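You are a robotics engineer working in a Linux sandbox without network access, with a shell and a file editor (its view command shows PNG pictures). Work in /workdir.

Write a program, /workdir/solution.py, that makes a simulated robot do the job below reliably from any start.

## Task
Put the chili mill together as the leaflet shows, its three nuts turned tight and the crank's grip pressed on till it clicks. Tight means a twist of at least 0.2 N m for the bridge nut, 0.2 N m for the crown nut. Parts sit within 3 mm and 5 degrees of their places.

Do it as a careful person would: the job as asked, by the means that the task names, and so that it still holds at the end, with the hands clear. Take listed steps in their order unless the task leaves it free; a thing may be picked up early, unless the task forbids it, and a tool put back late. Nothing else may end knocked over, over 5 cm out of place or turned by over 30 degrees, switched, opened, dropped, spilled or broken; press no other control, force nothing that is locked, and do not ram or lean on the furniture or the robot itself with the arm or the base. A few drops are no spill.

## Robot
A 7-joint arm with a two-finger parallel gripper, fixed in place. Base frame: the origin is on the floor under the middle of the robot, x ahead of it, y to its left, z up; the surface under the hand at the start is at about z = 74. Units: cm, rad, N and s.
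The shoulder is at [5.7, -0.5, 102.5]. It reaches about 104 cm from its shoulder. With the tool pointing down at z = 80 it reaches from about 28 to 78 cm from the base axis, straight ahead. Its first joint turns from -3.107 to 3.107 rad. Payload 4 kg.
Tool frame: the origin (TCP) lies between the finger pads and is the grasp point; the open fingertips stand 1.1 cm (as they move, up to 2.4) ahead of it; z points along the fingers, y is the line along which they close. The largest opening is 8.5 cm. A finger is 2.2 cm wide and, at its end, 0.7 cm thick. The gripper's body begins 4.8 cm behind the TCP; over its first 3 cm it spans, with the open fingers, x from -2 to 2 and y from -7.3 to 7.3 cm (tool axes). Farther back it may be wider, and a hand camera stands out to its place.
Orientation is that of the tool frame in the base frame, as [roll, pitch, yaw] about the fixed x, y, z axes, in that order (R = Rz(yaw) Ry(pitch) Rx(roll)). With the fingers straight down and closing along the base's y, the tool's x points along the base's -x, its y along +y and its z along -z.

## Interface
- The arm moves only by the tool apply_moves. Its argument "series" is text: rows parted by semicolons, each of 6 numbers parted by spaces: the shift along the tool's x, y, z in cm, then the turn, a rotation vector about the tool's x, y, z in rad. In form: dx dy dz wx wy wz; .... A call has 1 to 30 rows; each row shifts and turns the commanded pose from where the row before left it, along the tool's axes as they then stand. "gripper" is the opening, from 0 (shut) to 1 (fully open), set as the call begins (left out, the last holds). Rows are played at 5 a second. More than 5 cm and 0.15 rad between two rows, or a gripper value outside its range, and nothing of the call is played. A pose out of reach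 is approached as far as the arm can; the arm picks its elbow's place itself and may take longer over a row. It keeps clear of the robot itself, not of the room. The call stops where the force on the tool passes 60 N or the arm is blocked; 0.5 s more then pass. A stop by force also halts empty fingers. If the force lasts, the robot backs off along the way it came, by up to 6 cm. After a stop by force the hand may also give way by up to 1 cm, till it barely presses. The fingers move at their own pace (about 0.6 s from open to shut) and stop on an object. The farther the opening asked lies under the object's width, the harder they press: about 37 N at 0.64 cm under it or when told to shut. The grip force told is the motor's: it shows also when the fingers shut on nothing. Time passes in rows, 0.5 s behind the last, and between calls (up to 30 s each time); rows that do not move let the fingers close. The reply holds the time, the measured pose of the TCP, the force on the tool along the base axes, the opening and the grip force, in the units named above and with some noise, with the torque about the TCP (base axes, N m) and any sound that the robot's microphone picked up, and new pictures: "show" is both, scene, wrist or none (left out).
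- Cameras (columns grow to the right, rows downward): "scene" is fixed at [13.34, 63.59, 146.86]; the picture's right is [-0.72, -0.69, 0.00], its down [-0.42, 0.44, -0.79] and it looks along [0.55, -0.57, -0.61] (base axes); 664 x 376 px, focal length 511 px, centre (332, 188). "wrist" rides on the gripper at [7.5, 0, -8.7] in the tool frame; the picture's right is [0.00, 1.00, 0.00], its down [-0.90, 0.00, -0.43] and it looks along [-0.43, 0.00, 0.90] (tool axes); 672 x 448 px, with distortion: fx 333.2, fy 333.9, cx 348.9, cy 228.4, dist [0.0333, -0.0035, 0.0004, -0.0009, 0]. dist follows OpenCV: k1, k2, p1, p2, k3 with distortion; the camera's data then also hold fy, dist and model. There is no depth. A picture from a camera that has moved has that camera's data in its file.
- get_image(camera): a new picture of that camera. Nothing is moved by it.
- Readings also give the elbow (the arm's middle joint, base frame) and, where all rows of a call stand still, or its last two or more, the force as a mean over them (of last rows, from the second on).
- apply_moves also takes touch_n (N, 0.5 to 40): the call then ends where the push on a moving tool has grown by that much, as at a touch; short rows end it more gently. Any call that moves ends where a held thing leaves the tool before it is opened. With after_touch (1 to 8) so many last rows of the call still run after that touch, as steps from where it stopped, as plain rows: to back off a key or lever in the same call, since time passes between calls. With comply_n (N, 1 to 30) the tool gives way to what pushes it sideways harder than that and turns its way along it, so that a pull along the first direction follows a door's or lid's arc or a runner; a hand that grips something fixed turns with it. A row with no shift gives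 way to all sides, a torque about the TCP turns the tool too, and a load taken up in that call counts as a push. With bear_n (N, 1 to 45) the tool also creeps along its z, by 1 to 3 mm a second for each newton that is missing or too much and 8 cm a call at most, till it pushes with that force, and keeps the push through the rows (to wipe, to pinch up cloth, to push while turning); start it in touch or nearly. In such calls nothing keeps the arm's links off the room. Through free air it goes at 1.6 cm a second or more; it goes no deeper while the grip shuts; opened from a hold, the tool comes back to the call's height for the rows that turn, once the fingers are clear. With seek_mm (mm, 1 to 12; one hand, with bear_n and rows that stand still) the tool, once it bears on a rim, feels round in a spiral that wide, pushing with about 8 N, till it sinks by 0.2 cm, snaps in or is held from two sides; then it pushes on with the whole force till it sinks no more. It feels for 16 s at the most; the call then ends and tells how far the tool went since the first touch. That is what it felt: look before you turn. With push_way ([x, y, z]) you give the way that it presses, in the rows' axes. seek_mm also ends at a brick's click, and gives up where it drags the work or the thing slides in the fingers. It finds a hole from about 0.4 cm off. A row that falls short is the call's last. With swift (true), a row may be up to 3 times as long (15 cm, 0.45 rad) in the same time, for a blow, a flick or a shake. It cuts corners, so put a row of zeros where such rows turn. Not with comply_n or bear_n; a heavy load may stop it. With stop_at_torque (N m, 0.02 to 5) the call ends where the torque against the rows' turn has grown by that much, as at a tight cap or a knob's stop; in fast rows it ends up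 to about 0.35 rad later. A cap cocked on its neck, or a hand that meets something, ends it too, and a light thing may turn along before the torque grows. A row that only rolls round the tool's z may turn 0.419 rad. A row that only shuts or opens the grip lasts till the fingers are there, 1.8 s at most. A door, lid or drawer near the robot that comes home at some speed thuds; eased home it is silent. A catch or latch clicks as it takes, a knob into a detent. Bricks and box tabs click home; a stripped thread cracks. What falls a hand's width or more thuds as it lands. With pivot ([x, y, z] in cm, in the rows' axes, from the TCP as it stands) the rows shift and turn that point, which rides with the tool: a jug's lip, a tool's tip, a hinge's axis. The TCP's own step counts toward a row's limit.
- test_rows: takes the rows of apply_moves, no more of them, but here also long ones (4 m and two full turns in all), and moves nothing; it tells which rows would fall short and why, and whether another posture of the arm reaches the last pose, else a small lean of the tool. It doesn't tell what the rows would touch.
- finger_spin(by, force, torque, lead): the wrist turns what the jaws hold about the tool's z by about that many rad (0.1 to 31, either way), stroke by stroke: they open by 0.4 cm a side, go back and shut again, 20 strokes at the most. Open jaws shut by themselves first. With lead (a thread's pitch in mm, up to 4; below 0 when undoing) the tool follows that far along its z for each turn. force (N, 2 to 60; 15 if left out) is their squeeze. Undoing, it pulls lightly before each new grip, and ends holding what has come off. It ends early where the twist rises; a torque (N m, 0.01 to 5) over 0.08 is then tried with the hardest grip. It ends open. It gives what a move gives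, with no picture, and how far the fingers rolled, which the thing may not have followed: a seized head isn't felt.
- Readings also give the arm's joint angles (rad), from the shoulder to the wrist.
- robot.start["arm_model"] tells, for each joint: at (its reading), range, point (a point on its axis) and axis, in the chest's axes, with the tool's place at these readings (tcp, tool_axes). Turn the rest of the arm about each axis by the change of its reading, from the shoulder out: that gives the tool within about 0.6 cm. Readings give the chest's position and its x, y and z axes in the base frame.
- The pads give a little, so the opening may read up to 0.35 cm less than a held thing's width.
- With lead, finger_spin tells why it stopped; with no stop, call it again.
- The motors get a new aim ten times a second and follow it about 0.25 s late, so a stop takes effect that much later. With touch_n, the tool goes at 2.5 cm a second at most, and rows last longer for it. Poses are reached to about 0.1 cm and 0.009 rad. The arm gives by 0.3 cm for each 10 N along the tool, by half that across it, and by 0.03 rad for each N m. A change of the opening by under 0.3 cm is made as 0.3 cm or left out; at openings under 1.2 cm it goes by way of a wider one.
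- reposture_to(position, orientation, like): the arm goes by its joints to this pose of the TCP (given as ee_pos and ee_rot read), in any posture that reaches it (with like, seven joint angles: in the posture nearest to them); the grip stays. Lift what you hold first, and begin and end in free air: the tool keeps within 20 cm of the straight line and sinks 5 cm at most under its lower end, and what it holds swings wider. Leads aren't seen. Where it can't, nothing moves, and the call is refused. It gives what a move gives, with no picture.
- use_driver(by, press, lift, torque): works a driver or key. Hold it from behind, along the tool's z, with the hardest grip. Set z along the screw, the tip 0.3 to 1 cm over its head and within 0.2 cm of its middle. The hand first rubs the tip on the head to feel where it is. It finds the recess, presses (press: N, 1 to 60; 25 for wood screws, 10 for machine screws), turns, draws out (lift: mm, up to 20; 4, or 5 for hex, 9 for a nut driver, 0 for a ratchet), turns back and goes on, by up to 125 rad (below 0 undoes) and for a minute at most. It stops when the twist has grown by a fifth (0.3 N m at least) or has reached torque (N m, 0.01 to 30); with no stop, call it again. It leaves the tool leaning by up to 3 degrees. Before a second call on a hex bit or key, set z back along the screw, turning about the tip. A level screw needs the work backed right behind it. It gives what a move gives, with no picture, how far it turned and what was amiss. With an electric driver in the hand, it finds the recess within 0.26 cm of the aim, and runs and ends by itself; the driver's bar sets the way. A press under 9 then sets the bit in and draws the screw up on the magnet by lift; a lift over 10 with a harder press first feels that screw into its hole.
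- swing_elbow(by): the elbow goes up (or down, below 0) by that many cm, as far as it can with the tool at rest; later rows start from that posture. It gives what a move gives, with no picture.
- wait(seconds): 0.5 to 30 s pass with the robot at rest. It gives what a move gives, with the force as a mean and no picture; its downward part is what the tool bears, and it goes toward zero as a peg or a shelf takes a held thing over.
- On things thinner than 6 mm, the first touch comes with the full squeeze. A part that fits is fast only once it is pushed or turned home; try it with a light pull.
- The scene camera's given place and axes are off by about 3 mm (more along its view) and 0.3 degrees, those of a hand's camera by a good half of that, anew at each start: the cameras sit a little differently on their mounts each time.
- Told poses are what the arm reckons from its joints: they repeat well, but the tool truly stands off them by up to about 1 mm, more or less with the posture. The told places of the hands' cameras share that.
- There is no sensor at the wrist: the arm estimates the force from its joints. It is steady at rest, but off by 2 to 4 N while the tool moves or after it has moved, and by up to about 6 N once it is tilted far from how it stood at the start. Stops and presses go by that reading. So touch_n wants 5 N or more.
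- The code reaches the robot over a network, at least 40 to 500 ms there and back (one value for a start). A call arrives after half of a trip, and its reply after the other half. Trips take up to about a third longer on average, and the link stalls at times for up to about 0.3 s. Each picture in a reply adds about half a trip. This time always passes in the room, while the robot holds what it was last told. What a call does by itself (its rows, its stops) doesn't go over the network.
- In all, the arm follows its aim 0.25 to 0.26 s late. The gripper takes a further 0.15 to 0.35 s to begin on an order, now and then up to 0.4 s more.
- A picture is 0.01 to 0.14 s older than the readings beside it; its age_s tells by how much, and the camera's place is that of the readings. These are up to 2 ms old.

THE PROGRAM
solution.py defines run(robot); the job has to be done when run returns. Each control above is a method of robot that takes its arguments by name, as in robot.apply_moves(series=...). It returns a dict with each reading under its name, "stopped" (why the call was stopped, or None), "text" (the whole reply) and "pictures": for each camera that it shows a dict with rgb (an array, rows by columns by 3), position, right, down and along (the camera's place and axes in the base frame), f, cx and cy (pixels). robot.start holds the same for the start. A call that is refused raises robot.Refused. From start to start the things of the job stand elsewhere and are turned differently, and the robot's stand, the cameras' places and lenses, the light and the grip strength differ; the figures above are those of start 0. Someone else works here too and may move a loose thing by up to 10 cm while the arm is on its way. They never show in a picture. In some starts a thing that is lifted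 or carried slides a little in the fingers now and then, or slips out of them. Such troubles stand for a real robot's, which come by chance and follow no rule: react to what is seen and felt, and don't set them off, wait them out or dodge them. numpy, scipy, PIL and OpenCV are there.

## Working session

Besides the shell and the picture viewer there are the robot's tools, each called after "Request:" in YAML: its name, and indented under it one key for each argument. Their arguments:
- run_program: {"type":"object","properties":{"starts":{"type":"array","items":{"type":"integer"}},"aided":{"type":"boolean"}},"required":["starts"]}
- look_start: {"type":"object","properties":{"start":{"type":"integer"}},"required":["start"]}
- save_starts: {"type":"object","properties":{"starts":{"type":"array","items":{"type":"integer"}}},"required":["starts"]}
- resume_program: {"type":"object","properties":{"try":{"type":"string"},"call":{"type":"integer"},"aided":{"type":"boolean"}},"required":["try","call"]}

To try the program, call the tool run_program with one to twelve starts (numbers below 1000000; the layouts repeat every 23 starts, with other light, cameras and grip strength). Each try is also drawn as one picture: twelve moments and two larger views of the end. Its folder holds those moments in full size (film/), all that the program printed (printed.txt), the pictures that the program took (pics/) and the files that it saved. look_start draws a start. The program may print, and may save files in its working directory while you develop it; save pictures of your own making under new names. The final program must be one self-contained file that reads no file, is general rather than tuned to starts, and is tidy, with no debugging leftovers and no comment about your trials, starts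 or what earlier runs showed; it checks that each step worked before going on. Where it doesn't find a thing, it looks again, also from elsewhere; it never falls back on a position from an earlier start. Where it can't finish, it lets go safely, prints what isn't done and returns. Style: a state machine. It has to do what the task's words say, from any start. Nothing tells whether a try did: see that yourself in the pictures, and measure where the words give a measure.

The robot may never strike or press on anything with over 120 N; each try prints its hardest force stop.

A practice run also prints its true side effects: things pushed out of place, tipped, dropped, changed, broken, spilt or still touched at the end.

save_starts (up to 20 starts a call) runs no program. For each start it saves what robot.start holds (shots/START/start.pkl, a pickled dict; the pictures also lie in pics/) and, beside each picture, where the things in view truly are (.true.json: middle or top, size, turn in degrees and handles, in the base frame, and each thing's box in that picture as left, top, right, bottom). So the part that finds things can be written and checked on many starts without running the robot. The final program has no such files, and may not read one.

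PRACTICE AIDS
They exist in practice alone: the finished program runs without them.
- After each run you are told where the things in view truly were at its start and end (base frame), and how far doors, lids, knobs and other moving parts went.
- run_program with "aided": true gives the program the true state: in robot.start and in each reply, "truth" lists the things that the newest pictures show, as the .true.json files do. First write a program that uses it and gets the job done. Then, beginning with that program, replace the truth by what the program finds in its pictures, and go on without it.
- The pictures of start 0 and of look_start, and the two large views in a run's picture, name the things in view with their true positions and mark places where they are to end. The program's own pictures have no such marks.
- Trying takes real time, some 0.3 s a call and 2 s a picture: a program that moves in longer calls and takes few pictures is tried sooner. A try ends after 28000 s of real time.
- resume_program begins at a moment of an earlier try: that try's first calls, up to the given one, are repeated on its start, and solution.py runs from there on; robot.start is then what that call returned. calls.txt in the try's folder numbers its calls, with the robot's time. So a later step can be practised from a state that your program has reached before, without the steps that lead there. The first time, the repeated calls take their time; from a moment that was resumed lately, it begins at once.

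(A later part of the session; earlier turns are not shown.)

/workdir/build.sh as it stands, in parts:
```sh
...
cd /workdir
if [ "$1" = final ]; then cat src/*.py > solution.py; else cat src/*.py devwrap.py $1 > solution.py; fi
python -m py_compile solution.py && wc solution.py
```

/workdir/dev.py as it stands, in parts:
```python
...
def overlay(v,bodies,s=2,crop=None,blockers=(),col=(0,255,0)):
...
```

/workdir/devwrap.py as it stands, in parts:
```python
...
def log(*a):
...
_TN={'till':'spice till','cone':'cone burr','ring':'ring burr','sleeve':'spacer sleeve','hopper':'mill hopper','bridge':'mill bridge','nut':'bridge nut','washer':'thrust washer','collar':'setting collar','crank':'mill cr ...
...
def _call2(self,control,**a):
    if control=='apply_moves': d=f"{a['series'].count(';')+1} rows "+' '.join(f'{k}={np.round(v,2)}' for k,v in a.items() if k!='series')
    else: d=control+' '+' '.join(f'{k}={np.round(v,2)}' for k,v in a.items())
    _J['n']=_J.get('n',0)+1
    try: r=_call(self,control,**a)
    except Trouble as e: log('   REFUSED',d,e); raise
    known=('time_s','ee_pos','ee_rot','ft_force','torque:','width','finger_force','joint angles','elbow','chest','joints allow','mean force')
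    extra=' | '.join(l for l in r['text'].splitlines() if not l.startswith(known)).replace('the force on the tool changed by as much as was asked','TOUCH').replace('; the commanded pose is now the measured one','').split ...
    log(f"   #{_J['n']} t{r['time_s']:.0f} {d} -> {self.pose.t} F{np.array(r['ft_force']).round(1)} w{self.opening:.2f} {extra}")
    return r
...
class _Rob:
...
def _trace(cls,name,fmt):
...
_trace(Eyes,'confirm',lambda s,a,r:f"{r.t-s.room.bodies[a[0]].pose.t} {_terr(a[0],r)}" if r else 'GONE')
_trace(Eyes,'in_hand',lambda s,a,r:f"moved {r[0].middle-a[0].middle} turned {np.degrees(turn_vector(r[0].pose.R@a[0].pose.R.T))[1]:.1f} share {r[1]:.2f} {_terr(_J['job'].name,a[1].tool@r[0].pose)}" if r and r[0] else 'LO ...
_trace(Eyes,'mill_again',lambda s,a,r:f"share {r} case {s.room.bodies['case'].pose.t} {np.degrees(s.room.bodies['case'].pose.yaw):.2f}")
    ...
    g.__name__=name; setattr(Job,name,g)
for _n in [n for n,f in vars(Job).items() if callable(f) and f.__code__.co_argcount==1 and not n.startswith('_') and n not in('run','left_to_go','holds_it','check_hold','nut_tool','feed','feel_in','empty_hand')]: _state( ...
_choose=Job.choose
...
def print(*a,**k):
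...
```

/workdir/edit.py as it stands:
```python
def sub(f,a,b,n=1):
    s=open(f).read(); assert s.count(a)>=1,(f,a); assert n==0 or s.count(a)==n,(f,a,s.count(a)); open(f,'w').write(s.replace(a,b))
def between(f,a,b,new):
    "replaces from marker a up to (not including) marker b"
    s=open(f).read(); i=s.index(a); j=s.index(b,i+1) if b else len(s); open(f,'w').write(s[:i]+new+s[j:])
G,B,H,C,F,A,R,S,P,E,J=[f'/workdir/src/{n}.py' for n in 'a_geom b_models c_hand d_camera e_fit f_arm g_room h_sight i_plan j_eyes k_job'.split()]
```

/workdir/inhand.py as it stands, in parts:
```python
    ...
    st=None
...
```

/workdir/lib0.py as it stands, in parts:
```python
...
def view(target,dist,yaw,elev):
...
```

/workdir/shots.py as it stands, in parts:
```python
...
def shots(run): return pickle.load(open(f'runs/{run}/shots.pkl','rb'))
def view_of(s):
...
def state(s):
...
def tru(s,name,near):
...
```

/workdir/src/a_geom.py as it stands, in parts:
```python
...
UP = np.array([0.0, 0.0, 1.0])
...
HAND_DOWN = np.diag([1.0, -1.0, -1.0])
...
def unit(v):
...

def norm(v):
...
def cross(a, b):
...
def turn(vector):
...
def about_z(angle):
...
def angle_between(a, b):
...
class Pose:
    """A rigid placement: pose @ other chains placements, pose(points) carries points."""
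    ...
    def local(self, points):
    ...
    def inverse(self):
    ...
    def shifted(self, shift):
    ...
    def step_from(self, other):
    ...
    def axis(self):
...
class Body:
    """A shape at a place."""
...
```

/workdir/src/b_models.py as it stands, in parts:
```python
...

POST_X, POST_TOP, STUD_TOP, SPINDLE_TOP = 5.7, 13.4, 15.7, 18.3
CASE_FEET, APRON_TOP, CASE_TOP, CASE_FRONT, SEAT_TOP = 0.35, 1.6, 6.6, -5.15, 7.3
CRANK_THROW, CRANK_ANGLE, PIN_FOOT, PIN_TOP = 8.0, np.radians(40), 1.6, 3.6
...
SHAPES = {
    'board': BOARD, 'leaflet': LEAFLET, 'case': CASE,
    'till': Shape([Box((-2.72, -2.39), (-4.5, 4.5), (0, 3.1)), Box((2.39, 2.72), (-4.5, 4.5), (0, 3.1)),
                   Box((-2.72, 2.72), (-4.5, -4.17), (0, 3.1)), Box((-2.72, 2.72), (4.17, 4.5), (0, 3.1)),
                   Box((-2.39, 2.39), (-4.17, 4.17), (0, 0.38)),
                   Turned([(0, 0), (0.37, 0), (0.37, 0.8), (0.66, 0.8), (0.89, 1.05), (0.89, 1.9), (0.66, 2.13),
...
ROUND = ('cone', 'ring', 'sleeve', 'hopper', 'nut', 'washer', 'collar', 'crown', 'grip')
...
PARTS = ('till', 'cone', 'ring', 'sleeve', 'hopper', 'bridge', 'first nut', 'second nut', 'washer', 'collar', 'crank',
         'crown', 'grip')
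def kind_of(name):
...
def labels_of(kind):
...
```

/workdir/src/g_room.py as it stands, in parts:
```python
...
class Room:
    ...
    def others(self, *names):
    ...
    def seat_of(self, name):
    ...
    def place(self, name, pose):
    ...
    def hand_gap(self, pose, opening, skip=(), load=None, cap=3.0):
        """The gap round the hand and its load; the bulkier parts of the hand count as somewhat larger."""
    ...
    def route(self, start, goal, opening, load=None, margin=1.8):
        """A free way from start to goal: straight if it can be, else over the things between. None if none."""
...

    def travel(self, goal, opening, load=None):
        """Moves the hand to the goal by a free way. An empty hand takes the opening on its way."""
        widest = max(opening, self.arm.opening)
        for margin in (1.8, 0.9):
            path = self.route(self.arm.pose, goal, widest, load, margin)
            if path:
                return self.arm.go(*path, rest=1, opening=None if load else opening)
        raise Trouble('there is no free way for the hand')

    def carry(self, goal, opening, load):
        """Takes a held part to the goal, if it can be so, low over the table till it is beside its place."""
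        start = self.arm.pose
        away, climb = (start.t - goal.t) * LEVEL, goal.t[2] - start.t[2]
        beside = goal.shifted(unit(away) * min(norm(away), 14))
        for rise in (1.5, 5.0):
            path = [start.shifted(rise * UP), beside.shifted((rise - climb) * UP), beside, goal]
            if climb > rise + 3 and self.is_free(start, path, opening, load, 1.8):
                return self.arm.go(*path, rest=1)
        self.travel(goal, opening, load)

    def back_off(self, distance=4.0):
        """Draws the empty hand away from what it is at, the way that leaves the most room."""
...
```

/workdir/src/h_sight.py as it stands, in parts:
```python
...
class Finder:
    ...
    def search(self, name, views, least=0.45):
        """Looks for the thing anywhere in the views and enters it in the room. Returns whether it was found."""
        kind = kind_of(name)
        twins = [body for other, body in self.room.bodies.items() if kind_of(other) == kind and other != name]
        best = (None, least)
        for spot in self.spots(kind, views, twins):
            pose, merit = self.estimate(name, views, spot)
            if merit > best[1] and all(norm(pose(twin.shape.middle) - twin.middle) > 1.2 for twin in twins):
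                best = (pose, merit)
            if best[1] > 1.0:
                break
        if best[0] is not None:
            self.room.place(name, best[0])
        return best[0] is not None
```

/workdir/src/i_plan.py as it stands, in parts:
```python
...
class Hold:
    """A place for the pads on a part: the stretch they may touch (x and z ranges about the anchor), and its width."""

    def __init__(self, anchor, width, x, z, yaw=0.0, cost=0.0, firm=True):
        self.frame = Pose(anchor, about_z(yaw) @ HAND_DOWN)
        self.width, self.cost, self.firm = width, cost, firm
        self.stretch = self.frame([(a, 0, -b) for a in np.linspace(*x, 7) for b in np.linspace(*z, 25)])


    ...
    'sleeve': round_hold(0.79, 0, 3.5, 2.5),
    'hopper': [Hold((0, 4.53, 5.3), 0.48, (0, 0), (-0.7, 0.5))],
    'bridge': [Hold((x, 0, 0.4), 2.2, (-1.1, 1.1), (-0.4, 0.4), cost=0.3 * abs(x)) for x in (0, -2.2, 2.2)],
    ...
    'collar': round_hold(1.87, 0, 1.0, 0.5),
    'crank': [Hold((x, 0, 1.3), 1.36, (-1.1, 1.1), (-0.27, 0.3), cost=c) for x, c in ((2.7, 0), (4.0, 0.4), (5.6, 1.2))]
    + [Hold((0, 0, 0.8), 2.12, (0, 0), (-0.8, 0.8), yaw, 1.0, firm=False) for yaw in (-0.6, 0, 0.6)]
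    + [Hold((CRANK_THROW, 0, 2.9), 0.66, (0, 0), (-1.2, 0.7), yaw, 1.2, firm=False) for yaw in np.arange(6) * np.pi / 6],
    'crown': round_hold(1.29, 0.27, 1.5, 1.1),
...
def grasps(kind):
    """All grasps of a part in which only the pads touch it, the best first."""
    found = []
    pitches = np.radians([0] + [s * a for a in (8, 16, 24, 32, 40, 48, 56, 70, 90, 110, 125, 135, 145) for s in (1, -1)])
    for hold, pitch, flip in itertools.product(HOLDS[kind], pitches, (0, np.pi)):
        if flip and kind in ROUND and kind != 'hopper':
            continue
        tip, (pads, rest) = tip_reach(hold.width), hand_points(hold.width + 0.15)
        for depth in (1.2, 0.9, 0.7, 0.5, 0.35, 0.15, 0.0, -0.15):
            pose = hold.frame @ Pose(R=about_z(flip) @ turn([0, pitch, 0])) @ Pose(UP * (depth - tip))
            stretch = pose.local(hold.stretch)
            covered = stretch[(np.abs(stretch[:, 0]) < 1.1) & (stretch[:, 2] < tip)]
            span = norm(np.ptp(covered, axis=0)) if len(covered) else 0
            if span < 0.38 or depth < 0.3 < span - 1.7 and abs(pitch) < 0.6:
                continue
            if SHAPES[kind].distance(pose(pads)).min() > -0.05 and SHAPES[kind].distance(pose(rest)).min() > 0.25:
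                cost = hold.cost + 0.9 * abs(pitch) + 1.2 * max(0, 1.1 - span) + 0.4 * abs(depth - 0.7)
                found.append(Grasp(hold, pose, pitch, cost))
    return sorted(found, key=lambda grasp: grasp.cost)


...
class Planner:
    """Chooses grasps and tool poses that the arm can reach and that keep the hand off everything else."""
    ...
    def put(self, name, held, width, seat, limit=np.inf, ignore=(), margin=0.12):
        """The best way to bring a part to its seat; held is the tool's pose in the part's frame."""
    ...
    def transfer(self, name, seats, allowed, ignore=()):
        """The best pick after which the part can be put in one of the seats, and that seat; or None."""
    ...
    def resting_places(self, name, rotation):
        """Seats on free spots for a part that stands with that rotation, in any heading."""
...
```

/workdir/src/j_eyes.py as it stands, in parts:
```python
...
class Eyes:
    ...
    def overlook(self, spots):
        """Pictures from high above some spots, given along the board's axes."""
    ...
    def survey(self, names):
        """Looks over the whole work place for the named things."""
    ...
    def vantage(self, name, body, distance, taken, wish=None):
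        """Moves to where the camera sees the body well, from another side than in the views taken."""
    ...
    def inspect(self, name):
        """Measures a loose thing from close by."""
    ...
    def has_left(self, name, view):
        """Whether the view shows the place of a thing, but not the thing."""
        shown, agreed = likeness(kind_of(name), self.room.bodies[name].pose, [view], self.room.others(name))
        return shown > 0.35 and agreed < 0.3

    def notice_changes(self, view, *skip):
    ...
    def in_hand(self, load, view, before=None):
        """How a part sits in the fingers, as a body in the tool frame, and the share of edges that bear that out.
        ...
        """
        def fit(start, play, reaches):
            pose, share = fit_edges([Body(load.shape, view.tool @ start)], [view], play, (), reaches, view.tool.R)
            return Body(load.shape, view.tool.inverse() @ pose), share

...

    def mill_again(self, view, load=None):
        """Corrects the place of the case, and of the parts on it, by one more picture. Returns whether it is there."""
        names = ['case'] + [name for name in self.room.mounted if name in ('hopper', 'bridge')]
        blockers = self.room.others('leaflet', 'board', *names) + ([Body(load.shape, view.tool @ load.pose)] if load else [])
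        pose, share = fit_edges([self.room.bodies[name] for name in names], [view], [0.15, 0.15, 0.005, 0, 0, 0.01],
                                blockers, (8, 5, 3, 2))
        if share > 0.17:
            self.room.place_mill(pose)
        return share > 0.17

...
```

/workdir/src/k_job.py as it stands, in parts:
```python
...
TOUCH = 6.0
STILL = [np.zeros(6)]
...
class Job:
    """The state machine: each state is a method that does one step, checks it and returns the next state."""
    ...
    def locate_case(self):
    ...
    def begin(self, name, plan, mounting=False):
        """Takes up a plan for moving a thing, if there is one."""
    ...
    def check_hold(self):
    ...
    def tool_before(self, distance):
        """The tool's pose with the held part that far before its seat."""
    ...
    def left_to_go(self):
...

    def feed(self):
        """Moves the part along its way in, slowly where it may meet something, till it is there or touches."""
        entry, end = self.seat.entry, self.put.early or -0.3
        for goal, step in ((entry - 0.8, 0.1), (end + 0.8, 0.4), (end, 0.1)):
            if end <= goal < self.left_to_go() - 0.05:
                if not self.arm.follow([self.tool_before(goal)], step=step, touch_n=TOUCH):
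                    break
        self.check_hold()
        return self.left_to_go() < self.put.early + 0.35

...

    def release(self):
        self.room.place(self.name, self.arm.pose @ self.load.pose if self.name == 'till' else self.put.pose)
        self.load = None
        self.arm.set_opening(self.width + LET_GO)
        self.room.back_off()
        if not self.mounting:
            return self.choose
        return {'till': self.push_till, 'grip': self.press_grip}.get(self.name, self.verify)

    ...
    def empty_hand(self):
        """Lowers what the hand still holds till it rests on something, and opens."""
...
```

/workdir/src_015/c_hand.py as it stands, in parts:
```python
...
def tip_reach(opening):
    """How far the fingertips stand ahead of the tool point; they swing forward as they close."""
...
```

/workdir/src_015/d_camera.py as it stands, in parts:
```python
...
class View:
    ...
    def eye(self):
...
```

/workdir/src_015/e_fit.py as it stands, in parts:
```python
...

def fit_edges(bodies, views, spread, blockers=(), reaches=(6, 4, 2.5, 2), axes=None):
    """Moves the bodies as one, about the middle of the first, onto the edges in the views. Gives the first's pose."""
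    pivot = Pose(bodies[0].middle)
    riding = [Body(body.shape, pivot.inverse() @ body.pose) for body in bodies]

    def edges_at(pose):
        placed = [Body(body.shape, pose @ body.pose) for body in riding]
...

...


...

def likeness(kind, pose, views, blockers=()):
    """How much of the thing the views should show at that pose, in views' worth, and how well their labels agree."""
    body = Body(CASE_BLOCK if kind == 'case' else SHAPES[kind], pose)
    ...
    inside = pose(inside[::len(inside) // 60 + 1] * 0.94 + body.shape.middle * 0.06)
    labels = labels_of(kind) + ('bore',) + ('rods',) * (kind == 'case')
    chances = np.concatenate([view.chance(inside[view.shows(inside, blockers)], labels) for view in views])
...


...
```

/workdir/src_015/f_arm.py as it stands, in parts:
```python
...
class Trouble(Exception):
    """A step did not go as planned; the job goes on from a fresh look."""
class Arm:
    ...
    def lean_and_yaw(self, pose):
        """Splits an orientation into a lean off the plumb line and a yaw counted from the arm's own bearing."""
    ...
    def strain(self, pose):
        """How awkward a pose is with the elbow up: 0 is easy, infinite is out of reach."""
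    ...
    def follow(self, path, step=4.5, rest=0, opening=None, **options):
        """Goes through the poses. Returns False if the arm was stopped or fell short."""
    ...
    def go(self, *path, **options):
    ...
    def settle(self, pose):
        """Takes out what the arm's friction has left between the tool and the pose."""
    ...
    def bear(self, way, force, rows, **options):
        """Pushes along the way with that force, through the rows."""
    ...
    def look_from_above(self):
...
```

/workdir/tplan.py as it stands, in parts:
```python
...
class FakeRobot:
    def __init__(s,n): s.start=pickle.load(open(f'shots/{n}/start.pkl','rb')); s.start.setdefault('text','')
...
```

```bash
cd /workdir; export OPENBLAS_NUM_THREADS=1; cat > e1.py <<'E'
from edit import *
sub(F,'''def fit_edges(bodies, views, spread, blockers=(), reaches=(6, 4, 2.5, 2), axes=None):
    """Moves the bodies as one, about the middle of the first, onto the edges in the views. Gives the first's pose."""
    pivot = Pose(bodies[0].middle)
''','''def fit_edges(bodies, views, spread, blockers=(), reaches=(6, 4, 2.5, 2), axes=None, pivot=None):
    """Moves the bodies as one, about the pivot or else the first's middle, onto the edges in the views.

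    Returns the first's pose and the share of the edges that the pictures bear out.
    """
    pivot = Pose(bodies[0].middle if pivot is None else pivot)
''')
between(E,'''        def fit(start, play, reaches):''','''    def mill_again''','''        side, pads = view.tool.R[:, 1], view.tool(UP * (tip_reach(view.opening) - 0.7))
        along = unit(cross(side, UP))
        axes, sway = np.c_[along, side, cross(along, side)], 0.004 * load.shape.reach

        def fit(ahead, up, pitch, play, reaches):
            start = Pose(pads + axes @ (ahead, 0, up), turn(pitch * side)) @ Pose(-pads) @ view.tool @ load.pose
            pose, share = fit_edges([Body(load.shape, start)], [view], play, (), reaches, axes, pads)
            body = Body(load.shape, view.tool.inverse() @ pose)
            change = body.pose.step_from(load.pose)
            return share - 0.05 * norm(body.middle - load.middle) - 0.2 * norm(change[3:]), share, body

        def best(fits):
            return max(fits, key=lambda f: f[0])

        firm = best(fit(ahead, 0, 0, [0.12, 0.03, 0.02, sway, sway, sway], (6, 4, 2.5, 2)) for ahead in (0, 0.3, -0.3))
        if firm[1] < (0.33 if before is None else before - 0.1) or norm(firm[2].middle - load.middle) > 0.15:
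            slid = best(fit(ahead, up, pitch, [0.25, 0.03, 0.25, sway, 0.1, 2 * sway], (8, 5, 3, 2, 2))
                        for ahead, up, pitch in itertools.product((0, 0.4, -0.4), (0, -0.4, -0.9), (0, 0.2, -0.2)))
            firm = slid if slid[0] > firm[0] + 0.03 else firm
        return firm[2], firm[1]

''')
E
python3 e1.py; cat > tinhand.py <<'E'
from shots import *
import collections
D=collections.defaultdict(list)
for run in sorted(glob.glob(sys.argv[1])):
    run=os.path.basename(run); S=shots(run); load=None
    for k,s in enumerate(S):
        if s['tag']=='take' and S[k-1]['tag']=='take' and k+1<len(S) and S[k+1]['tag']=='align' and S[k+1]['name']==s['name']:
            room,eyes,v,_=state(s); kind=kind_of(s['name'])
            load=Body(SHAPES[kind],v.tool.inverse()@Pose(*S[k-1]['bodies'][s['name']])) if kind=='hopper' else Body(SHAPES[kind],Pose(*S[k+1]['load']))
            if 'prior' in s: load=Body(SHAPES[kind],Pose(*s['prior']))
            sh=None
            for q in (s,S[k+1]):
                v=view_of(q); t0=time.time(); load,sh=eyes.in_hand(load,v,sh); b=Body(load.shape,v.tool@load.pose); t=tru(q,s['name'],b.middle)
                if t is None: continue
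                e=b.middle-t['centre']; a=np.degrees(angle_between(b.pose.axis,UP)); dt=min(abs(a-t['tilt']),abs(180-a-t['tilt']))
                D[kind,q['tag']].append((sh,np.hypot(*e[:2]),abs(e[2]),dt,time.time()-t0,run[9:]))
for k,v in D.items():
    a=np.array([x[:5] for x in v]); print(f'{k[0]:7s}{k[1]:6s} n{len(v):3d} share {a[:,0].min():.2f} {np.median(a[:,0]):.2f} xy {np.median(a[:,1]):.2f} z {np.median(a[:,2]):.2f} t{a[:,4].max():.1f} bad:',' | '.join(f'{x[5]} {x[0]:.2f} {x[1]:.2f} {x[2]:.2f} {x[3]:.0f}' for x in v if x[1]>0.22 or x[2]>0.25 or x[3]>2.5))
E
python3 tinhand.py 'runs/016_*'
```

```text
till   take   n 13 share 0.34 0.44 xy 0.09 z 0.05 t0.1 bad: 
till   align  n 13 share 0.42 0.50 xy 0.07 z 0.03 t0.1 bad: 
cone   take   n 13 share 0.25 0.51 xy 0.06 z 0.02 t0.3 bad: 
cone   align  n 13 share 0.35 0.52 xy 0.07 z 0.04 t0.4 bad: 
ring   take   n 12 share 0.34 0.43 xy 0.05 z 0.03 t0.6 bad: 61 0.46 0.11 0.22 4
ring   align  n 12 share 0.37 0.43 xy 0.08 z 0.05 t0.1 bad: 61 0.46 0.11 0.19 4
sleeve take   n 13 share 0.49 0.57 xy 0.08 z 0.05 t0.1 bad: 
sleeve align  n 13 share 0.50 0.54 xy 0.08 z 0.03 t0.0 bad: 
hopper take   n 13 share 0.36 0.52 xy 0.14 z 0.14 t0.8 bad: 49 0.60 0.14 0.47 0 | 54 0.58 0.16 0.45 0 | 60 0.55 0.11 0.45 0 | 61 0.55 0.27 0.51 1 | 62 0.52 0.29 0.50 0 | 67 0.57 0.24 0.41 1
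hopper align  n 13 share 0.50 0.55 xy 0.12 z 0.16 t0.1 bad: 49 0.57 0.14 0.44 0 | 54 0.53 0.24 0.49 0 | 60 0.50 0.12 0.44 0 | 61 0.54 0.28 0.58 0 | 62 0.51 0.25 0.47 1 | 67 0.56 0.16 0.35 0
bridge take   n 12 share 0.59 0.68 xy 0.07 z 0.03 t0.1 bad: 50 0.69 0.02 0.01 5 | 54 0.72 0.07 0.02 5
bridge align  n 12 share 0.51 0.65 xy 0.06 z 0.04 t0.4 bad: 50 0.60 0.06 0.03 3 | 54 0.66 0.05 0.02 5
nut    take   n 23 share 0.34 0.47 xy 0.07 z 0.05 t0.1 bad: 60 0.40 0.13 0.36 0
nut    align  n 23 share 0.34 0.46 xy 0.07 z 0.03 t0.3 bad: 50 0.40 0.07 0.03 4 | 60 0.39 0.05 0.41 0
washer take   n 11 share 0.48 0.56 xy 0.07 z 0.04 t0.0 bad: 
washer align  n 11 share 0.44 0.51 xy 0.07 z 0.03 t0.3 bad: 
collar take   n 11 share 0.36 0.42 xy 0.08 z 0.01 t0.1 bad: 
collar align  n 11 share 0.34 0.43 xy 0.04 z 0.03 t0.0 bad: 
crank  take   n 13 share 0.33 0.48 xy 0.06 z 0.07 t0.1 bad: 67 0.33 0.13 0.07 3
crank  align  n 13 share 0.40 0.50 xy 0.07 z 0.05 t0.4 bad: 67 0.41 0.10 0.01 7
crown  take   n 16 share 0.40 0.53 xy 0.13 z 0.02 t0.0 bad: 57 0.55 0.05 0.12 3 | 61 0.62 0.16 0.06 3 | 62 0.52 0.06 0.17 3
crown  align  n 16 share 0.42 0.54 xy 0.10 z 0.03 t0.0 bad: 53 0.42 0.25 0.03 0 | 57 0.49 0.12 0.03 3 | 61 0.68 0.00 0.14 3 | 62 0.50 0.07 0.13 3
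grip   take   n 11 share 0.37 0.51 xy 0.12 z 0.03 t0.3 bad: 53 0.37 0.27 0.03 0
grip   align  n 11 share 0.46 0.56 xy 0.08 z 0.05 t0.0 bad: 
```

```bash
cd /workdir; export OPENBLAS_NUM_THREADS=1; cat > t5.py <<'E'
from shots import *
ims=[]
for run in ('016_start49','016_start60'):
    S=shots(run); k=[k for k,s in enumerate(S) if s['tag']=='take' and S[k-1]['tag']=='take' and s['name']=='hopper'][0]
    room,eyes,v,_=state(S[k]); prior=Body(SHAPES['hopper'],v.tool.inverse()@Pose(*S[k-1]['bodies']['hopper']))
    load,sh=eyes.in_hand(prior,v); print(sh,tru(S[k],'hopper',v.tool.t),tru(S[k-1],'hopper',v.tool.t)['centre'],(v.tool@load.pose)(load.shape.middle),(v.tool@prior.pose)(load.shape.middle))
    ims.append(np.hstack([overlay(v,[Body(b.shape,v.tool@b.pose)],crop=520)[:450,:520] for b in (prior,load)]))
w=min(i.shape[1] for i in ims); cv2.imwrite('v/a.png',np.vstack([i[:,:w] for i in ims]))
E
sed -i 's/np.hstack(\[overlay(v,\[Body(b.shape,v.tool@b.pose)\],crop=520)\[:450,:520\]/np.hstack([cv2.resize(overlay(v,[Body(b.shape,v.tool@b.pose)],crop=560),(560,480))/' t5.py; python3 t5.py
```

```text
0.5969597920030466 {'name': 'mill hopper', 'centre': [68.9, 22.5, 77.0], 'size': [9.4, 9.4, 5.8], 'yaw': -148.0, 'tilt': 2, 'foot_top_z': [73.9, 80.1]} [69.0, 22.6, 76.9] [68.8   22.603 76.531] [69.067 22.572 76.978]
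0.5501024986278913 {'name': 'mill hopper', 'centre': [72.1, 36.1, 78.2], 'size': [9.4, 9.4, 5.8], 'yaw': 97.0, 'tilt': 2, 'foot_top_z': [75.1, 81.4]} [72.3, 36.2, 78.1] [72.127 35.992 77.752] [72.272 36.225 78.106]
```

View /workdir/v/a.png

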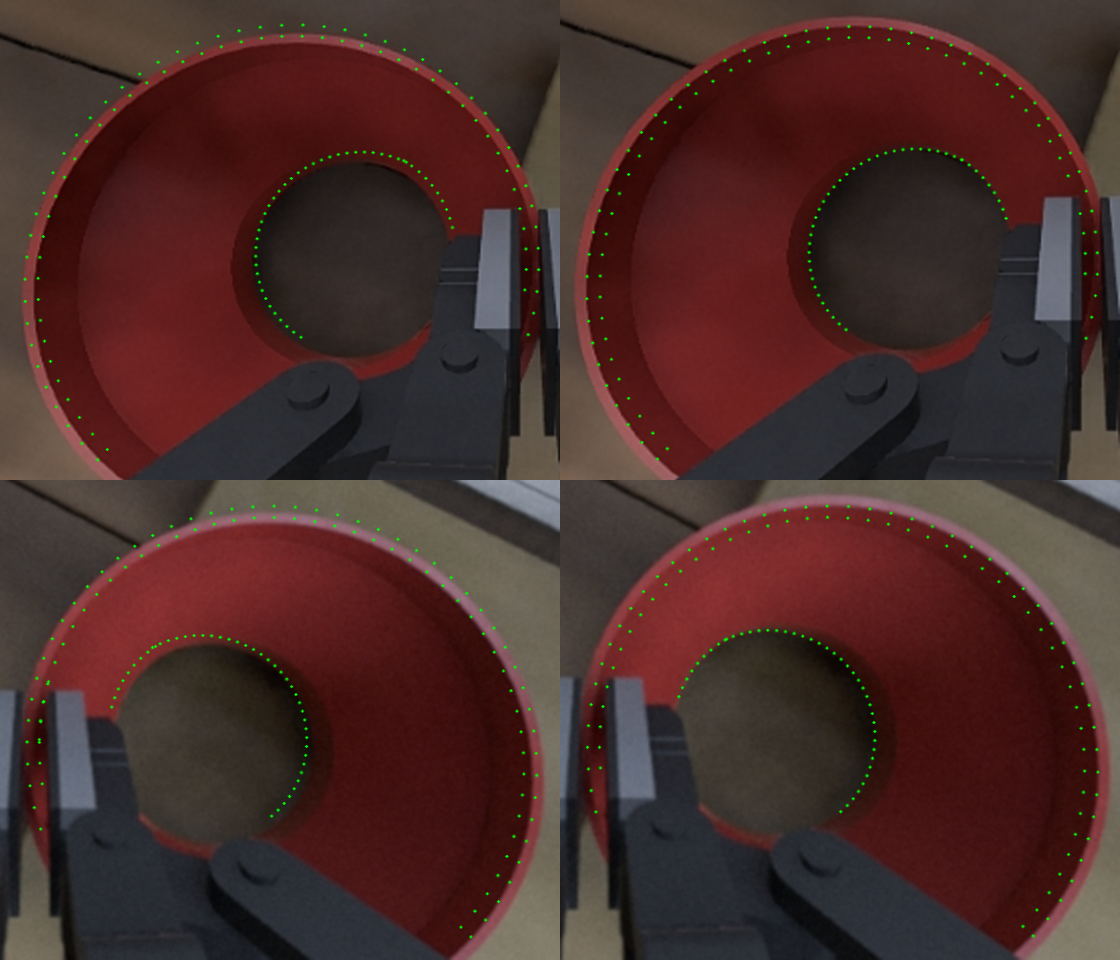

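```bash
cd /workdir; export OPENBLAS_NUM_THREADS=1; cat > t5.py <<'E'
from shots import *
for run in sorted(glob.glob('runs/016_*')):
    run=run[5:]; S=shots(run); k=[k for k,s in enumerate(S) if s['tag']=='take' and S[k-1]['tag']=='take' and s['name']=='hopper'][0]
    room,eyes,v,_=state(S[k]); P0=Pose(*S[k-1]['bodies']['hopper']); sh=SHAPES['hopper']
    side,pads=v.tool.R[:,1],v.tool(UP*(tip_reach(v.opening)-0.7)); along=unit(cross(side,UP)); axes=np.c_[along,side,cross(along,side)]
    out=np.sign((pads-P0.t)@side); res=[]
    for a,y,r in itertools.product((0,.3,-.3),(0,.15,-.15),(0,.04,-.04)):
        st=Pose(pads+axes@(a,y,0),turn(r*along))@Pose(-pads)@P0
        p,s=fit_edges([Body(sh,st)],[v],[.15,.1,.1,.03,.03,.03],(),(6,4,2.5,2),axes,pads); res.append((s,p))
    s,p=max(res,key=lambda r:r[0]); t=tru(S[k],'hopper',pads); l=p.local(pads)
    print(run[9:],f'{s:.2f} w{v.opening:.2f} pitch {np.degrees(angle_between(v.tool.axis,-UP)):.0f} r {np.hypot(*l[:2]):.2f} z {l[2]:.2f} (was {P0.local(pads)[2]:.2f}) err',p(sh.middle)-t['centre'],'lean out/along',np.degrees([p.axis@side*out,p.axis@along]).round(1),t['tilt'])
E
python3 t5.py
```

```text
49 0.59 w0.48 pitch 32 r 4.41 z 5.51 (was 5.50) err [-0.023 -0.041  0.098] lean out/along [ 1.7 -1.2] 2
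50 0.60 w0.53 pitch 32 r 4.42 z 5.41 (was 5.45) err [-0.027 -0.062  0.045] lean out/along [ 1.1 -0.5] 2
51 0.57 w0.49 pitch 32 r 4.66 z 5.58 (was 5.55) err [-0.077  0.11  -0.161] lean out/along [-0.1 -0.4] 2
53 0.45 w0.52 pitch 32 r 4.45 z 5.45 (was 5.49) err [-0.053  0.064  0.062] lean out/along [ 2.8 -0.5] 3
54 0.61 w0.48 pitch 32 r 4.42 z 5.40 (was 5.45) err [-0.003  0.034  0.082] lean out/along [ 2.2 -0.8] 2
57 0.62 w0.55 pitch 32 r 4.43 z 5.35 (was 5.36) err [ 0.039 -0.034  0.142] lean out/along [ 1.6 -0.5] 2
58 0.50 w0.53 pitch 32 r 4.44 z 5.49 (was 5.45) err [0.062 0.111 0.04 ] lean out/along [ 2.1 -0. ] 2
59 0.50 w0.48 pitch 32 r 4.38 z 5.44 (was 5.45) err [0.053 0.067 0.013] lean out/along [ 1.4 -0.7] 2
60 0.65 w0.51 pitch 32 r 4.44 z 5.44 (was 5.47) err [-0.016  0.048  0.097] lean out/along [ 2.  -1.2] 2
61 0.58 w0.58 pitch 32 r 4.46 z 5.38 (was 5.39) err [-0.069  0.039  0.063] lean out/along [ 2.1 -0.9] 3
62 0.59 w0.53 pitch 15 r 4.45 z 5.38 (was 5.36) err [ 0.01  -0.027 -0.02 ] lean out/along [  2.2 -18.1] 18
67 0.60 w0.50 pitch 32 r 4.43 z 5.50 (was 5.49) err [-0.082 -0.045  0.136] lean out/along [ 2.  -0.7] 3
```

```bash
cd /workdir; export OPENBLAS_NUM_THREADS=1; cat > e1.py <<'E'
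from edit import *
sub(P,'''    def __init__(self, anchor, width, x, z, yaw=0.0, cost=0.0, firm=True):
        self.frame = Pose(anchor, about_z(yaw) @ HAND_DOWN)
''','''    def __init__(self, anchor, width, x, z, yaw=0.0, cost=0.0, firm=True, roll=0.0):
        self.frame = Pose(anchor, about_z(yaw) @ turn([roll, 0, 0]) @ HAND_DOWN)
''')
sub(P,"[Hold((0, 4.53, 5.3), 0.48, (0, 0), (-0.7, 0.5))]","[Hold((0, 4.44, 5.3), 0.48, (0, 0), (-0.7, 0.5), roll=0.035)]")
sub(P,'''[Hold((x, 0, 1.3), 1.36, (-1.1, 1.1), (-0.27, 0.3), cost=c) for x, c in ((2.7, 0), (4.0, 0.4), (5.6, 1.2))]
    + [Hold((0, 0, 0.8), 2.12, (0, 0), (-0.8, 0.8), yaw, 1.0, firm=False) for yaw in (-0.6, 0, 0.6)]
    + [Hold((CRANK_THROW, 0, 2.9), 0.66, (0, 0), (-1.2, 0.7), yaw, 1.2, firm=False)''','''[Hold((0, 0, 1.0), 2.12, (0, 0), (-1.0, 0.6), yaw, abs(yaw)) for yaw in (0, -0.25, 0.25)]
    + [Hold((x, 0, 1.3), 1.36, (-1.1, 1.1), (-0.27, 0.3), cost=0.2 * x, firm=False) for x in (2.7, 4.0, 5.6)]
    + [Hold((CRANK_THROW, 0, 2.9), 0.66, (0, 0), (-1.2, 0.7), yaw, 1.6, firm=False)''')
sub(P,'''            covered = stretch[(np.abs(stretch[:, 0]) < 1.1) & (stretch[:, 2] < tip)]
            span = norm(np.ptp(covered, axis=0)) if len(covered) else 0
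            if span < 0.38 or depth < 0.3 < span - 1.7 and abs(pitch) < 0.6:
''','''            covered = hold.stretch[(np.abs(stretch[:, 0]) < 1.1) & (stretch[:, 2] < tip), 2]
            span = np.ptp(covered) if len(covered) else 0
            if span < 0.38 or depth < 0.3 and abs(pitch) > 1.1:
''')
E
python3 e1.py; cat > t5.py <<'E'
from shots import *
import re
for k in ('crank','till','bridge','washer','hopper'):
    g=grasps(k); print(k,len(g),[(round(np.degrees(x.pitch)),x.hold.width,round(x.cost,2),round(x.pose(UP*tip_reach(x.hold.width))[2],2)) for x in g[:9:2]])
run='016_start61'; S=shots(run); s=[x for x in S if x['n']==47][0]; room,eyes,v,_=state(s); pl=Planner(room)
b=Body(SHAPES['till'],Pose(*[x for x in S if x['n']<47][-1]['bodies']['till'])); load=Body(b.shape,v.tool.inverse()@b.pose)
room.arm.pose=v.tool.shifted(3*UP); room.arm.reply=dict(room.arm.reply); room.arm.reply['joint angles']=s['q']
seat=room.seat_of('till'); put=pl.put('till',load.pose.inverse(),5.44,seat,margin=0.1); goal=put.pose.shifted(-seat.way*put.start)@load.pose.inverse()
print(goal.t,goal.axis,room.arm.lean_and_yaw(goal),room.arm.lean_and_yaw(room.arm.pose))
for up in (0,1,3,6,10,15,20):
    p=goal.shifted(up*UP); print(up,[(k,round(g,2)) for k in room.bodies if (g:=room.hand_gap(p,5.44,[o for o in room.bodies if o!=k],load))<2], room.arm.strain(p))
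E
python3 t5.py | sed 's/np.float64//g'
```

```text
crank 3156 [(0, 2.12, (0.0), (0.3)), (0, 2.12, (0.08), (0.1)), (0, 2.12, (0.12), (0.5)), (8, 2.12, (0.13), (0.31)), (-8, 2.12, (0.13), (0.31))]
till 800 [(0, 5.44, (0.0), (1.5)), (0, 5.44, (0.08), (1.7)), (0, 5.44, (0.08), (1.3)), (8, 5.44, (0.13), (1.51)), (-8, 5.44, (0.13), (1.51))]
bridge 920 [(0, 2.2, (0.36), (-0.3)), (0, 2.2, (0.44), (-0.5)), (0, 2.2, (0.44), (-0.5)), (8, 2.2, (0.49), (-0.29)), (-8, 2.2, (0.49), (-0.29))]
washer 150 [(0, 2.18, (0.72), (-0.45)), (0, 2.18, (0.8), (-0.65)), (-8, 2.18, (0.85), (-0.44)), (0, 2.18, (0.92), (-0.95)), (-8, 2.18, (0.93), (-0.25))]
hopper 116 [(0, 0.48, (0.0), (4.6)), (0, 0.48, (0.08), (4.4)), (8, 0.48, (0.13), (4.61)), (-8, 0.48, (0.13), (4.61)), (8, 0.48, (0.21), (4.41))]
[77.599 -8.886 81.007] [-0.002  0.004 -1.   ] (array([0.004, 0.002, 0.   ]), (0.359296896538972)) (array([-0.   , -0.005,  0.   ]), (-1.7053875825976168))
0 [('board', 1.76), ('case', 0.15)] 0.5727573781024141
1 [('case', 0.57)] 0.6001458963646014
3 [('case', 0.57)] inf
6 [('case', 1.28)] inf
10 [] inf
15 [] inf
20 [] inf
```

```bash
cd /workdir; export OPENBLAS_NUM_THREADS=1; cat > e1.py <<'E'
from edit import *
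between(R,'''    def travel(self''','''    def carry(self''','''    def way_out(self, pose, opening, load):
        """The pose and short steps on from it, each of them the way that gains the most room."""
        ways = [unit(way) for way in itertools.product((-1, 0, 1), (-1, 0, 1), (0, 1)) if any(way)]
        path = [pose]
        while len(path) < 12:
            steps = [path[-1].shifted(1.2 * way) for way in ways]
            steps = [step for step in steps if np.isfinite(self.arm.strain(step.shifted(0.5 * UP)))] or [path[-1]]
            path.append(max(steps, key=lambda step: self.hand_gap(step, opening, (), load) + 0.1 * step.t[2]
                            + 0.05 * norm(step.t - pose.t) - 0.3 * self.arm.strain(step)))
        return path

    def travel(self, goal, opening, load=None):
        """Moves the hand to the goal by a free way. An empty hand takes the opening on its way."""
        start, widest = self.arm.pose, max(opening, self.arm.opening)
        for margin in (1.8, 0.9):
            path = self.route(start, goal, widest, load, margin)
            if path:
                return self.arm.go(*path, rest=1, opening=None if load else opening)
        out, back = self.way_out(start, widest, load), self.way_out(goal, widest, load)
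        for steps in (2, 5, 11):
            path = self.route(out[steps], back[steps], widest, load, 0.9)
            if path:
                return self.arm.go(*out[1:steps + 1], *path, *back[steps - 1::-1], rest=1, opening=None if load else opening)
        raise Trouble('there is no free way for the hand')

''')
sub(E,'''        shown, agreed = likeness(kind_of(name), self.room.bodies[name].pose, [view], self.room.others(name))
        return shown > 0.35 and agreed < 0.3
''','''        kind = kind_of(name)
        shown, bare = likeness(kind, self.room.bodies[name].pose, [view], self.room.others(name),
                               set(BACKDROP) - set(labels_of(kind)))
        return shown > 0.35 and bare > 0.55
''')
sub(F,'''def likeness(kind, pose, views, blockers=()):
    """How much of the thing the views should show at that pose, in views' worth, and how well their labels agree."""''','''def likeness(kind, pose, views, blockers=(), labels=None):
    """How much of the thing the views should show at that pose, in views' worth, and how well they show its labels."""''')
sub(F,"labels = labels_of(kind) + ('bore',)","labels = labels or labels_of(kind) + ('bore',)")
sub(B,'''
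POST_X, POST_TOP''','''BACKDROP = ('other', 'board', 'plate', 'wood', 'hopper', 'bridge')

POST_X, POST_TOP''')
between(J,'''    def feed(self):''','''    def release(self):''','''    def is_home(self):
        return self.left_to_go() < self.put.early + 0.35

    def feed(self):
        """Moves the part along its way in, slowly where it may meet something, till it is there or touches."""
        entry, end = self.seat.entry, self.put.early or -0.3
        for goal, step in ((entry - 0.8, 0.1), (end + 0.8, 0.4), (end, 0.1)):
            if end <= goal < self.left_to_go() - 0.05:
                if not self.arm.follow([self.tool_before(goal)], step=step, touch_n=TOUCH):
                    break
        self.check_hold()
        return self.is_home()

    def feel_in(self):
        """Feels round for the hole. Returns whether the part went in."""
        reply = self.arm.bear(self.seat.way, 8, STILL * 10, seek_mm=4)
        self.check_hold()
        if 'sank' in reply['text']:
            return True
        self.arm.follow([self.tool_before(self.left_to_go() + 0.1)], step=0.2)
        return self.left_to_go() < self.seat.entry - (0.1 if self.name == 'crown' else 0.5)

    def insert(self):
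        attempt = self.tries['insert', self.name] % 3
        if self.name == 'till':
            self.put.pose = self.put.pose.shifted(UP * (0, 0.12, -0.1)[attempt])
        start = self.tool_before(self.seat.entry + 0.6)
        self.arm.go(start, step=1.0, rest=1)
        self.arm.settle(start)
        home = self.feed()
        if not self.mounting or (home and not self.seat.threaded):
            return self.release
        if self.name != 'till' and self.feel_in():
            if self.seat.threaded:
                return self.screw
            if self.is_home() or self.feed() or self.feel_in() and self.is_home() or attempt == 2:
                return self.release
        self.tries['insert', self.name] += 1
        self.arm.go(self.tool_before(self.put.start), step=0.4, rest=1, touch_n=12)
        if attempt == 2:
            raise Trouble(f'the {self.name} does not go in')
        return self.align

''')
sub('devwrap.py',"_trace(Eyes,'in_hand',lambda s,a,r:f","_trace(Eyes,'in_hand',lambda s,a,r:_SHOTS[-1].update(prior=(a[0].pose.t,a[0].pose.R),held=(r[0].pose.t,r[0].pose.R)) or f")
sub('devwrap.py',"'feed','feel_in'","'feed','is_home','feel_in'")
E
python3 e1.py; cat >> t5.py <<'E'
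room.arm.go=lambda *p,**k: print('path',len(p),[q.t.round(0).tolist() for q in p][::3])
t0=time.time(); room.travel(goal,5.44,load); print(time.time()-t0)
run='016_start67'; S=shots(run); s=[x for x in S if x['n']==265][0]; room,eyes,v,_=state(s); pl=Planner(room)
b=Body(SHAPES['crank'],Pose(*[x for x in S if x['n']<265][-1]['bodies']['crank'])); load=Body(b.shape,v.tool.inverse()@b.pose)
room.arm.pose=v.tool.shifted(3*UP);room.arm.reply['joint angles']=s['q']
seat=room.seat_of('crank'); put=pl.put('crank',load.pose.inverse(),1.36,seat,margin=0.1); goal=put.pose.shifted(-seat.way*put.start)@load.pose.inverse()
t0=time.time(); room.travel(goal,1.36,load); print(time.time()-t0)
E
python3 t5.py | tail -4; cat build.sh _quick.py; cat tplan.py
```

```text
15 [] inf
20 [] inf
path 15 [[51.0, -6.0, 83.0], [51.0, -6.0, 87.0], [51.0, -6.0, 100.0], [78.0, -4.0, 84.0], [78.0, -7.0, 83.0]]
1.5853822231292725
#!/bin/sh
cd /workdir
if [ "$1" = final ]; then cat src/*.py > solution.py; else cat src/*.py devwrap.py $1 > solution.py; fi
python -m py_compile solution.py && wc solution.py
QUICK=True
from tsurvey import *
class FakeRobot:
    def __init__(s,n): s.start=pickle.load(open(f'shots/{n}/start.pkl','rb')); s.start.setdefault('text','')
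def world(n):
    r=RUNS[n]; P=unpack(pickle.load(open(f'runs/{r}/poses.pkl','rb'))[0]); arm=Arm(FakeRobot(n)); room=Room(arm)
    for k,p in P.items(): room.bodies[{'nutA':'first nut','nutB':'second nut'}.get(k,k)]=Body(SHAPES[kind(k)],p)
    return room
if __name__=='__main__':
  for n in eval(sys.argv[1]):
    room=world(n); pl=Planner(room); out=[]; t0=time.time()
    while not pl.reaches_nuts(room.bodies['case'].pose):
        pose,there=pl.nearer_place(); print('case to',pose.t,np.degrees(pose.yaw),there,time.time()-t0)
        if there:
            room.place('moved case',pose); r=pl.shifting(there[0]); del room.bodies['moved case']; room.place(there[0],r[1].poses[0]); print(r[1].poses[0].t)
        else:
            r=pl.transfer('case',[Seat([pose])],lambda g:0.8<abs(g.pitch)<1.3); print(r[0].grasp.pitch,r[0].tool.axis,r[0].tool.t,r[0].cost,time.time()-t0); room.place('case',pose)
    for name in PARTS:
        t=time.time(); res=pl.mounting(name)
        if res is None:
            sh=pl.shifting(name); out.append(f'**{name} NONE shift {sh and (round(np.degrees(sh[0].grasp.pitch)),sh[1].poses[0].t.round(),sh[1].poses[0].axis.round())}'+f' way {pl.in_the_way(name,pl.mounting)}')
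        else:
            pick,seat=res; put=pl.put(name,pick.grasp.pose,pick.grasp.hold.width,seat); c=pick.cost+put.cost+pick.grasp.cost
            if len(sys.argv)>2 or c>2.5: out.append(f'{name} p{np.degrees(pick.grasp.pitch):.0f} c{pick.grasp.cost:.1f}+{pick.cost:.1f}+{put.cost:.1f} e{put.early:.1f}'+(f' t{time.time()-t:.0f}' if time.time()-t>3 else ''))
        room.place(name,room.seat_of(name).poses[0]); room.mounted.append(name)
    print(n,f'{time.time()-t0:.0f}s','; '.join(out),flush=True)Traceback (most recent call last):
  File "/workdir/t5.py", line 17, in <module>
    seat=room.seat_of('crank'); put=pl.put('crank',load.pose.inverse(),1.36,seat,margin=0.1); goal=put.pose.shifted(-seat.way*put.start)@load.pose.inverse()
                                                                                                   ^^^^^^^^
AttributeError: 'NoneType' object has no attribute 'pose'
```

```bash
cd /workdir; export OPENBLAS_NUM_THREADS=1; sed -i "s/put=pl.put('crank',load.pose.inverse(),1.36,seat,margin=0.1); goal=put.pose.shifted(-seat.way\*put.start)/goal=seat.poses[0].shifted(5*UP)/" t5.py; python3 t5.py | tail -2; (python3 tplan.py "range(0,23,2)" > tp_a.log 2>&1 & python3 tplan.py "range(1,23,2)" > tp_b.log 2>&1; wait); sort -n tp_a.log tp_b.log | sed 's/np.float64//g' | cut -c1-250
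```

```text
path 15 [[51.0, -6.0, 83.0], [51.0, -6.0, 87.0], [51.0, -6.0, 100.0], [78.0, -4.0, 84.0], [78.0, -7.0, 83.0]]
1.5915324687957764
0 14s grip p40 c0.6+2.8+0.3 e0.0
[58.05   6.267 75.2  ]
case to [63.992 19.075 75.12 ] 179.67016601687453 ['cone'] 0.8124935626983643
case to [63.992 19.075 75.12 ] 179.67016601687453 [] 1.5209619998931885
0.8377580409572782 [ 0.167  0.719 -0.675] [74.605 17.804 85.43 ] 0.7512545016086357 5.840215444564819
1 17s **till NONE shift (0, array([36., 38., 74.]), array([0., 0., 1.])) way ['crown']
2 15s till p16 c0.5+1.9+0.5 e5.4; grip p90 c1.4+0.0+2.1 e0.0
3 16s **crank NONE shift (24, array([59., 13., 75.]), array([0., 0., 1.])) way []; grip p56 c1.1+0.8+0.8 e0.0
4 14s grip p-56 c0.9+0.6+1.9 e0.0
5 18s **till NONE shift (0, array([36., 40., 74.]), array([0., 0., 1.])) way ['hopper']
6 17s **till NONE shift (0, array([ 36., -18.,  74.]), array([0., 0., 1.])) way ['second nut']; grip p-56 c0.9+1.0+2.3 e0.0
7 17s **till NONE shift (0, array([ 52., -16.,  75.]), array([0., 0., 1.])) way ['grip']; grip p70 c1.2+0.6+1.2 e0.0
8 15s bridge p32 c1.0+1.7+0.4 e0.0; **second nut NONE shift (-48, array([ 48., -25.,  75.]), array([0., 0., 1.])) way []; **crown NONE shift (16, array([ 40., -33.,  75.]), array([0., 0., 1.])) way []
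9 14s 
10 11s sleeve p56 c1.4+0.4+1.1 e0.0
11 15s crank p24 c1.0+2.9+0.2 e0.0; grip p70 c1.1+1.3+1.3 e0.0
12 19s **till NONE shift (0, array([57.,  2., 75.]), array([0., 0., 1.])) way ['sleeve']; **crown NONE shift (145, array([ 50., -34.,  76.]), array([1., 0., 0.])) way []
13 15s **till NONE shift (0, array([36., 18., 74.]), array([0., 0., 1.])) way ['crown']; grip p70 c1.2+2.5+1.2 e0.0
14 12s grip p90 c1.5+0.0+1.9 e0.0
15 11s sleeve p-70 c1.2+0.7+3.5 e0.0; grip p70 c1.2+0.8+1.2 e0.0
16 13s 
17 15s grip p70 c1.4+1.8+1.2 e0.0
18 14s grip p-48 c0.8+1.1+1.7 e0.0
19 15s **till NONE shift (0, array([59., 17., 75.]), array([0., 0., 1.])) way ['second nut']; grip p70 c1.1+0.5+1.2 e0.0
20 12s bridge p32 c1.0+1.7+0.4 e0.0; grip p70 c1.1+1.8+1.3 e0.0
21 14s till p0 c0.0+0.3+2.5 e4.8; crank p-8 c0.5+2.4+0.4 e0.0
22 12s grip p90 c1.4+1.9+1.9 e0.0Traceback (most recent call last):
  File "/workdir/t5.py", line 18, in <module>
    t0=time.time(); room.travel(goal,1.36,load); print(time.time()-t0)
                    ~~~~~~~~~~~^^^^^^^^^^^^^^^^
  File "/workdir/src/g_room.py", line 137, in travel
    raise Trouble('there is no free way for the hand')
dev.Trouble: there is no free way for the hand
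```

```bash
cd /workdir; export OPENBLAS_NUM_THREADS=1; sed -i '$d' t5.py; cat >> t5.py <<'E'
for e in (room.arm.pose,goal):
    w=room.way_out(e,1.36,load); print([(p.t.round(1).tolist(),round(room.hand_gap(p,1.36,(),load),2),round(room.arm.strain(p),1)) for p in w[:7]], room.arm.lean_and_yaw(e))
E
python3 t5.py | tail -2 | sed 's/np.float64//g'
```

```text
[([67.7, -12.6, 81.3], 0.17, 0.1), ([66.5, -12.6, 81.3], 1.35, 0.1), ([65.7, -13.4, 81.3], 2.22, 0.1), ([64.8, -13.4, 82.1], 3.0, 0.1), ([64.0, -13.4, 83.0], 3.0, 0.1), ([64.0, -13.4, 84.2], 3.0, 0.1), ([64.0, -13.4, 85.4], 3.0, 0.1)] (array([ 0.129, -0.121,  0.   ]), (0.22394353267375067))
[([72.4, -3.8, 99.3], 2.4, inf), ([72.4, -3.8, 99.3], 2.4, inf), ([72.4, -3.8, 99.3], 2.4, inf), ([72.4, -3.8, 99.3], 2.4, inf), ([72.4, -3.8, 99.3], 2.4, inf), ([72.4, -3.8, 99.3], 2.4, inf), ([72.4, -3.8, 99.3], 2.4, inf)] (array([-0.064,  0.076,  0.   ]), (2.31532578086488))
```

```bash
cd /workdir; grep -c "transfer: till NONE" runs/01[56]_*/log.txt | grep -v ":0" | sed 's/.log.txt//' | tr '\n' ' '; echo; cat > scatter.py <<'E'

def run(robot):
    j=_J['job']=Job(_Rob(robot)); rng=np.random.default_rng(int(abs(robot.start['pictures']['wrist']['cx'])*1000)%100000)
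    room,eyes,pl=j.room,j.eyes,j.planner
    def follow_truth(name,near):
        ts=[t for t in _J.get('truth') or [] if t['name']==_TN[kind_of(name)]]
        if kind_of(name)=='nut':
            o=room.bodies.get('first nut' if name=='second nut' else 'second nut')
            ts=[t for t in ts if o is None or norm(o.middle-t['centre'])>1.0]
        if ts:
            t=min(ts,key=lambda t:norm(np.array(t['centre'])-near)); b=room.bodies.get(name); R=b.pose.R if b else np.eye(3)
            room.place(name,Pose(np.array(t['centre'])-R@SHAPES[kind_of(name)].middle,R)); log('  truth',t)
    def views(name,n):
        vs=[]; _J['state']='scatter'
        for k in range(n):
            b=room.bodies[name]
            try: vs.append(eyes.vantage(name,b,rng.uniform(13,24)+0.8*b.shape.reach,vs[-2:],lambda s:2*rng.random()))
            except Trouble as e: log('!!',e); break
            follow_truth(name,b.middle)
    try:
        j.survey(); j.locate_case()
        names=[n for n in PARTS if n!='grip']; names=list(rng.permutation(names))+['grip']
        for name in map(str,names):
            if name not in room.bodies: continue
            try:
                j.name=name; _J['state']='plan_mounting'; eyes.inspect(name); plan=None
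                for k in range(3):
                    a=rng.choice([-1,1])*np.radians(rng.uniform(75,135) if k<2 else 80)
                    rot=turn([0,a,0]) if kind_of(name) in ROUND or k==2 else turn(np.array([0.6*rng.choice([-1,1])*rng.uniform(.7,1.6),0.6*a,0]))
                    if name=='grip': rot=np.eye(3) if rng.random()<.5 else HAND_DOWN
                    seats=pl.resting_places(name,rot)
                    for s in seats: s.early=6.0 if kind_of(name) in ('till','bridge','crank','hopper') or abs(a)>1.9 else 2.0
                    plan=pl.transfer(name,[seats[rng.integers(len(seats))]],lambda g:abs(g.pitch)>0.5 and g.hold.firm) if seats else None
                    if plan: break
                if plan:
                    j.begin(name,plan); st=j.take
                    while st not in (j.choose,j.locate_case): st=st()
            except Trouble as e:
                log('!! T',e)
                try: j.empty_hand(); room.back_off()
                except Trouble: pass
            j.load=None
            if name not in room.bodies: room.place(name,j.origin)
            _J['state']='scatter'; eyes.arm.look_from_above(); follow_truth(name,room.bodies[name].middle)
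            views(name,6 if kind_of(name)=='nut' else 4)
        _J['state']='survey'; eyes.overlook([(-22,-14),(0,-14),(22,-14),(22,6),(0,6),(-22,6),(-12,-27),(12,-27)]); eyes.arm.look_from_above()
    except Exception: log(_tb.format_exc()); print('CRASH')
    finally: _pk.dump(_SHOTS,open('shots.pkl','wb')); log('cpu',_tm.process_time())
E
./build.sh scatter.py; python3 names.py | head
```

```text
runs/015_start12:1 runs/015_start6:1 runs/016_start53:1 runs/016_start58:1 runs/016_start59:1 
  3231  14432 232496 solution.py
undefined set()
no attr {'SIGHT', 'CELL'}
unused set()
```

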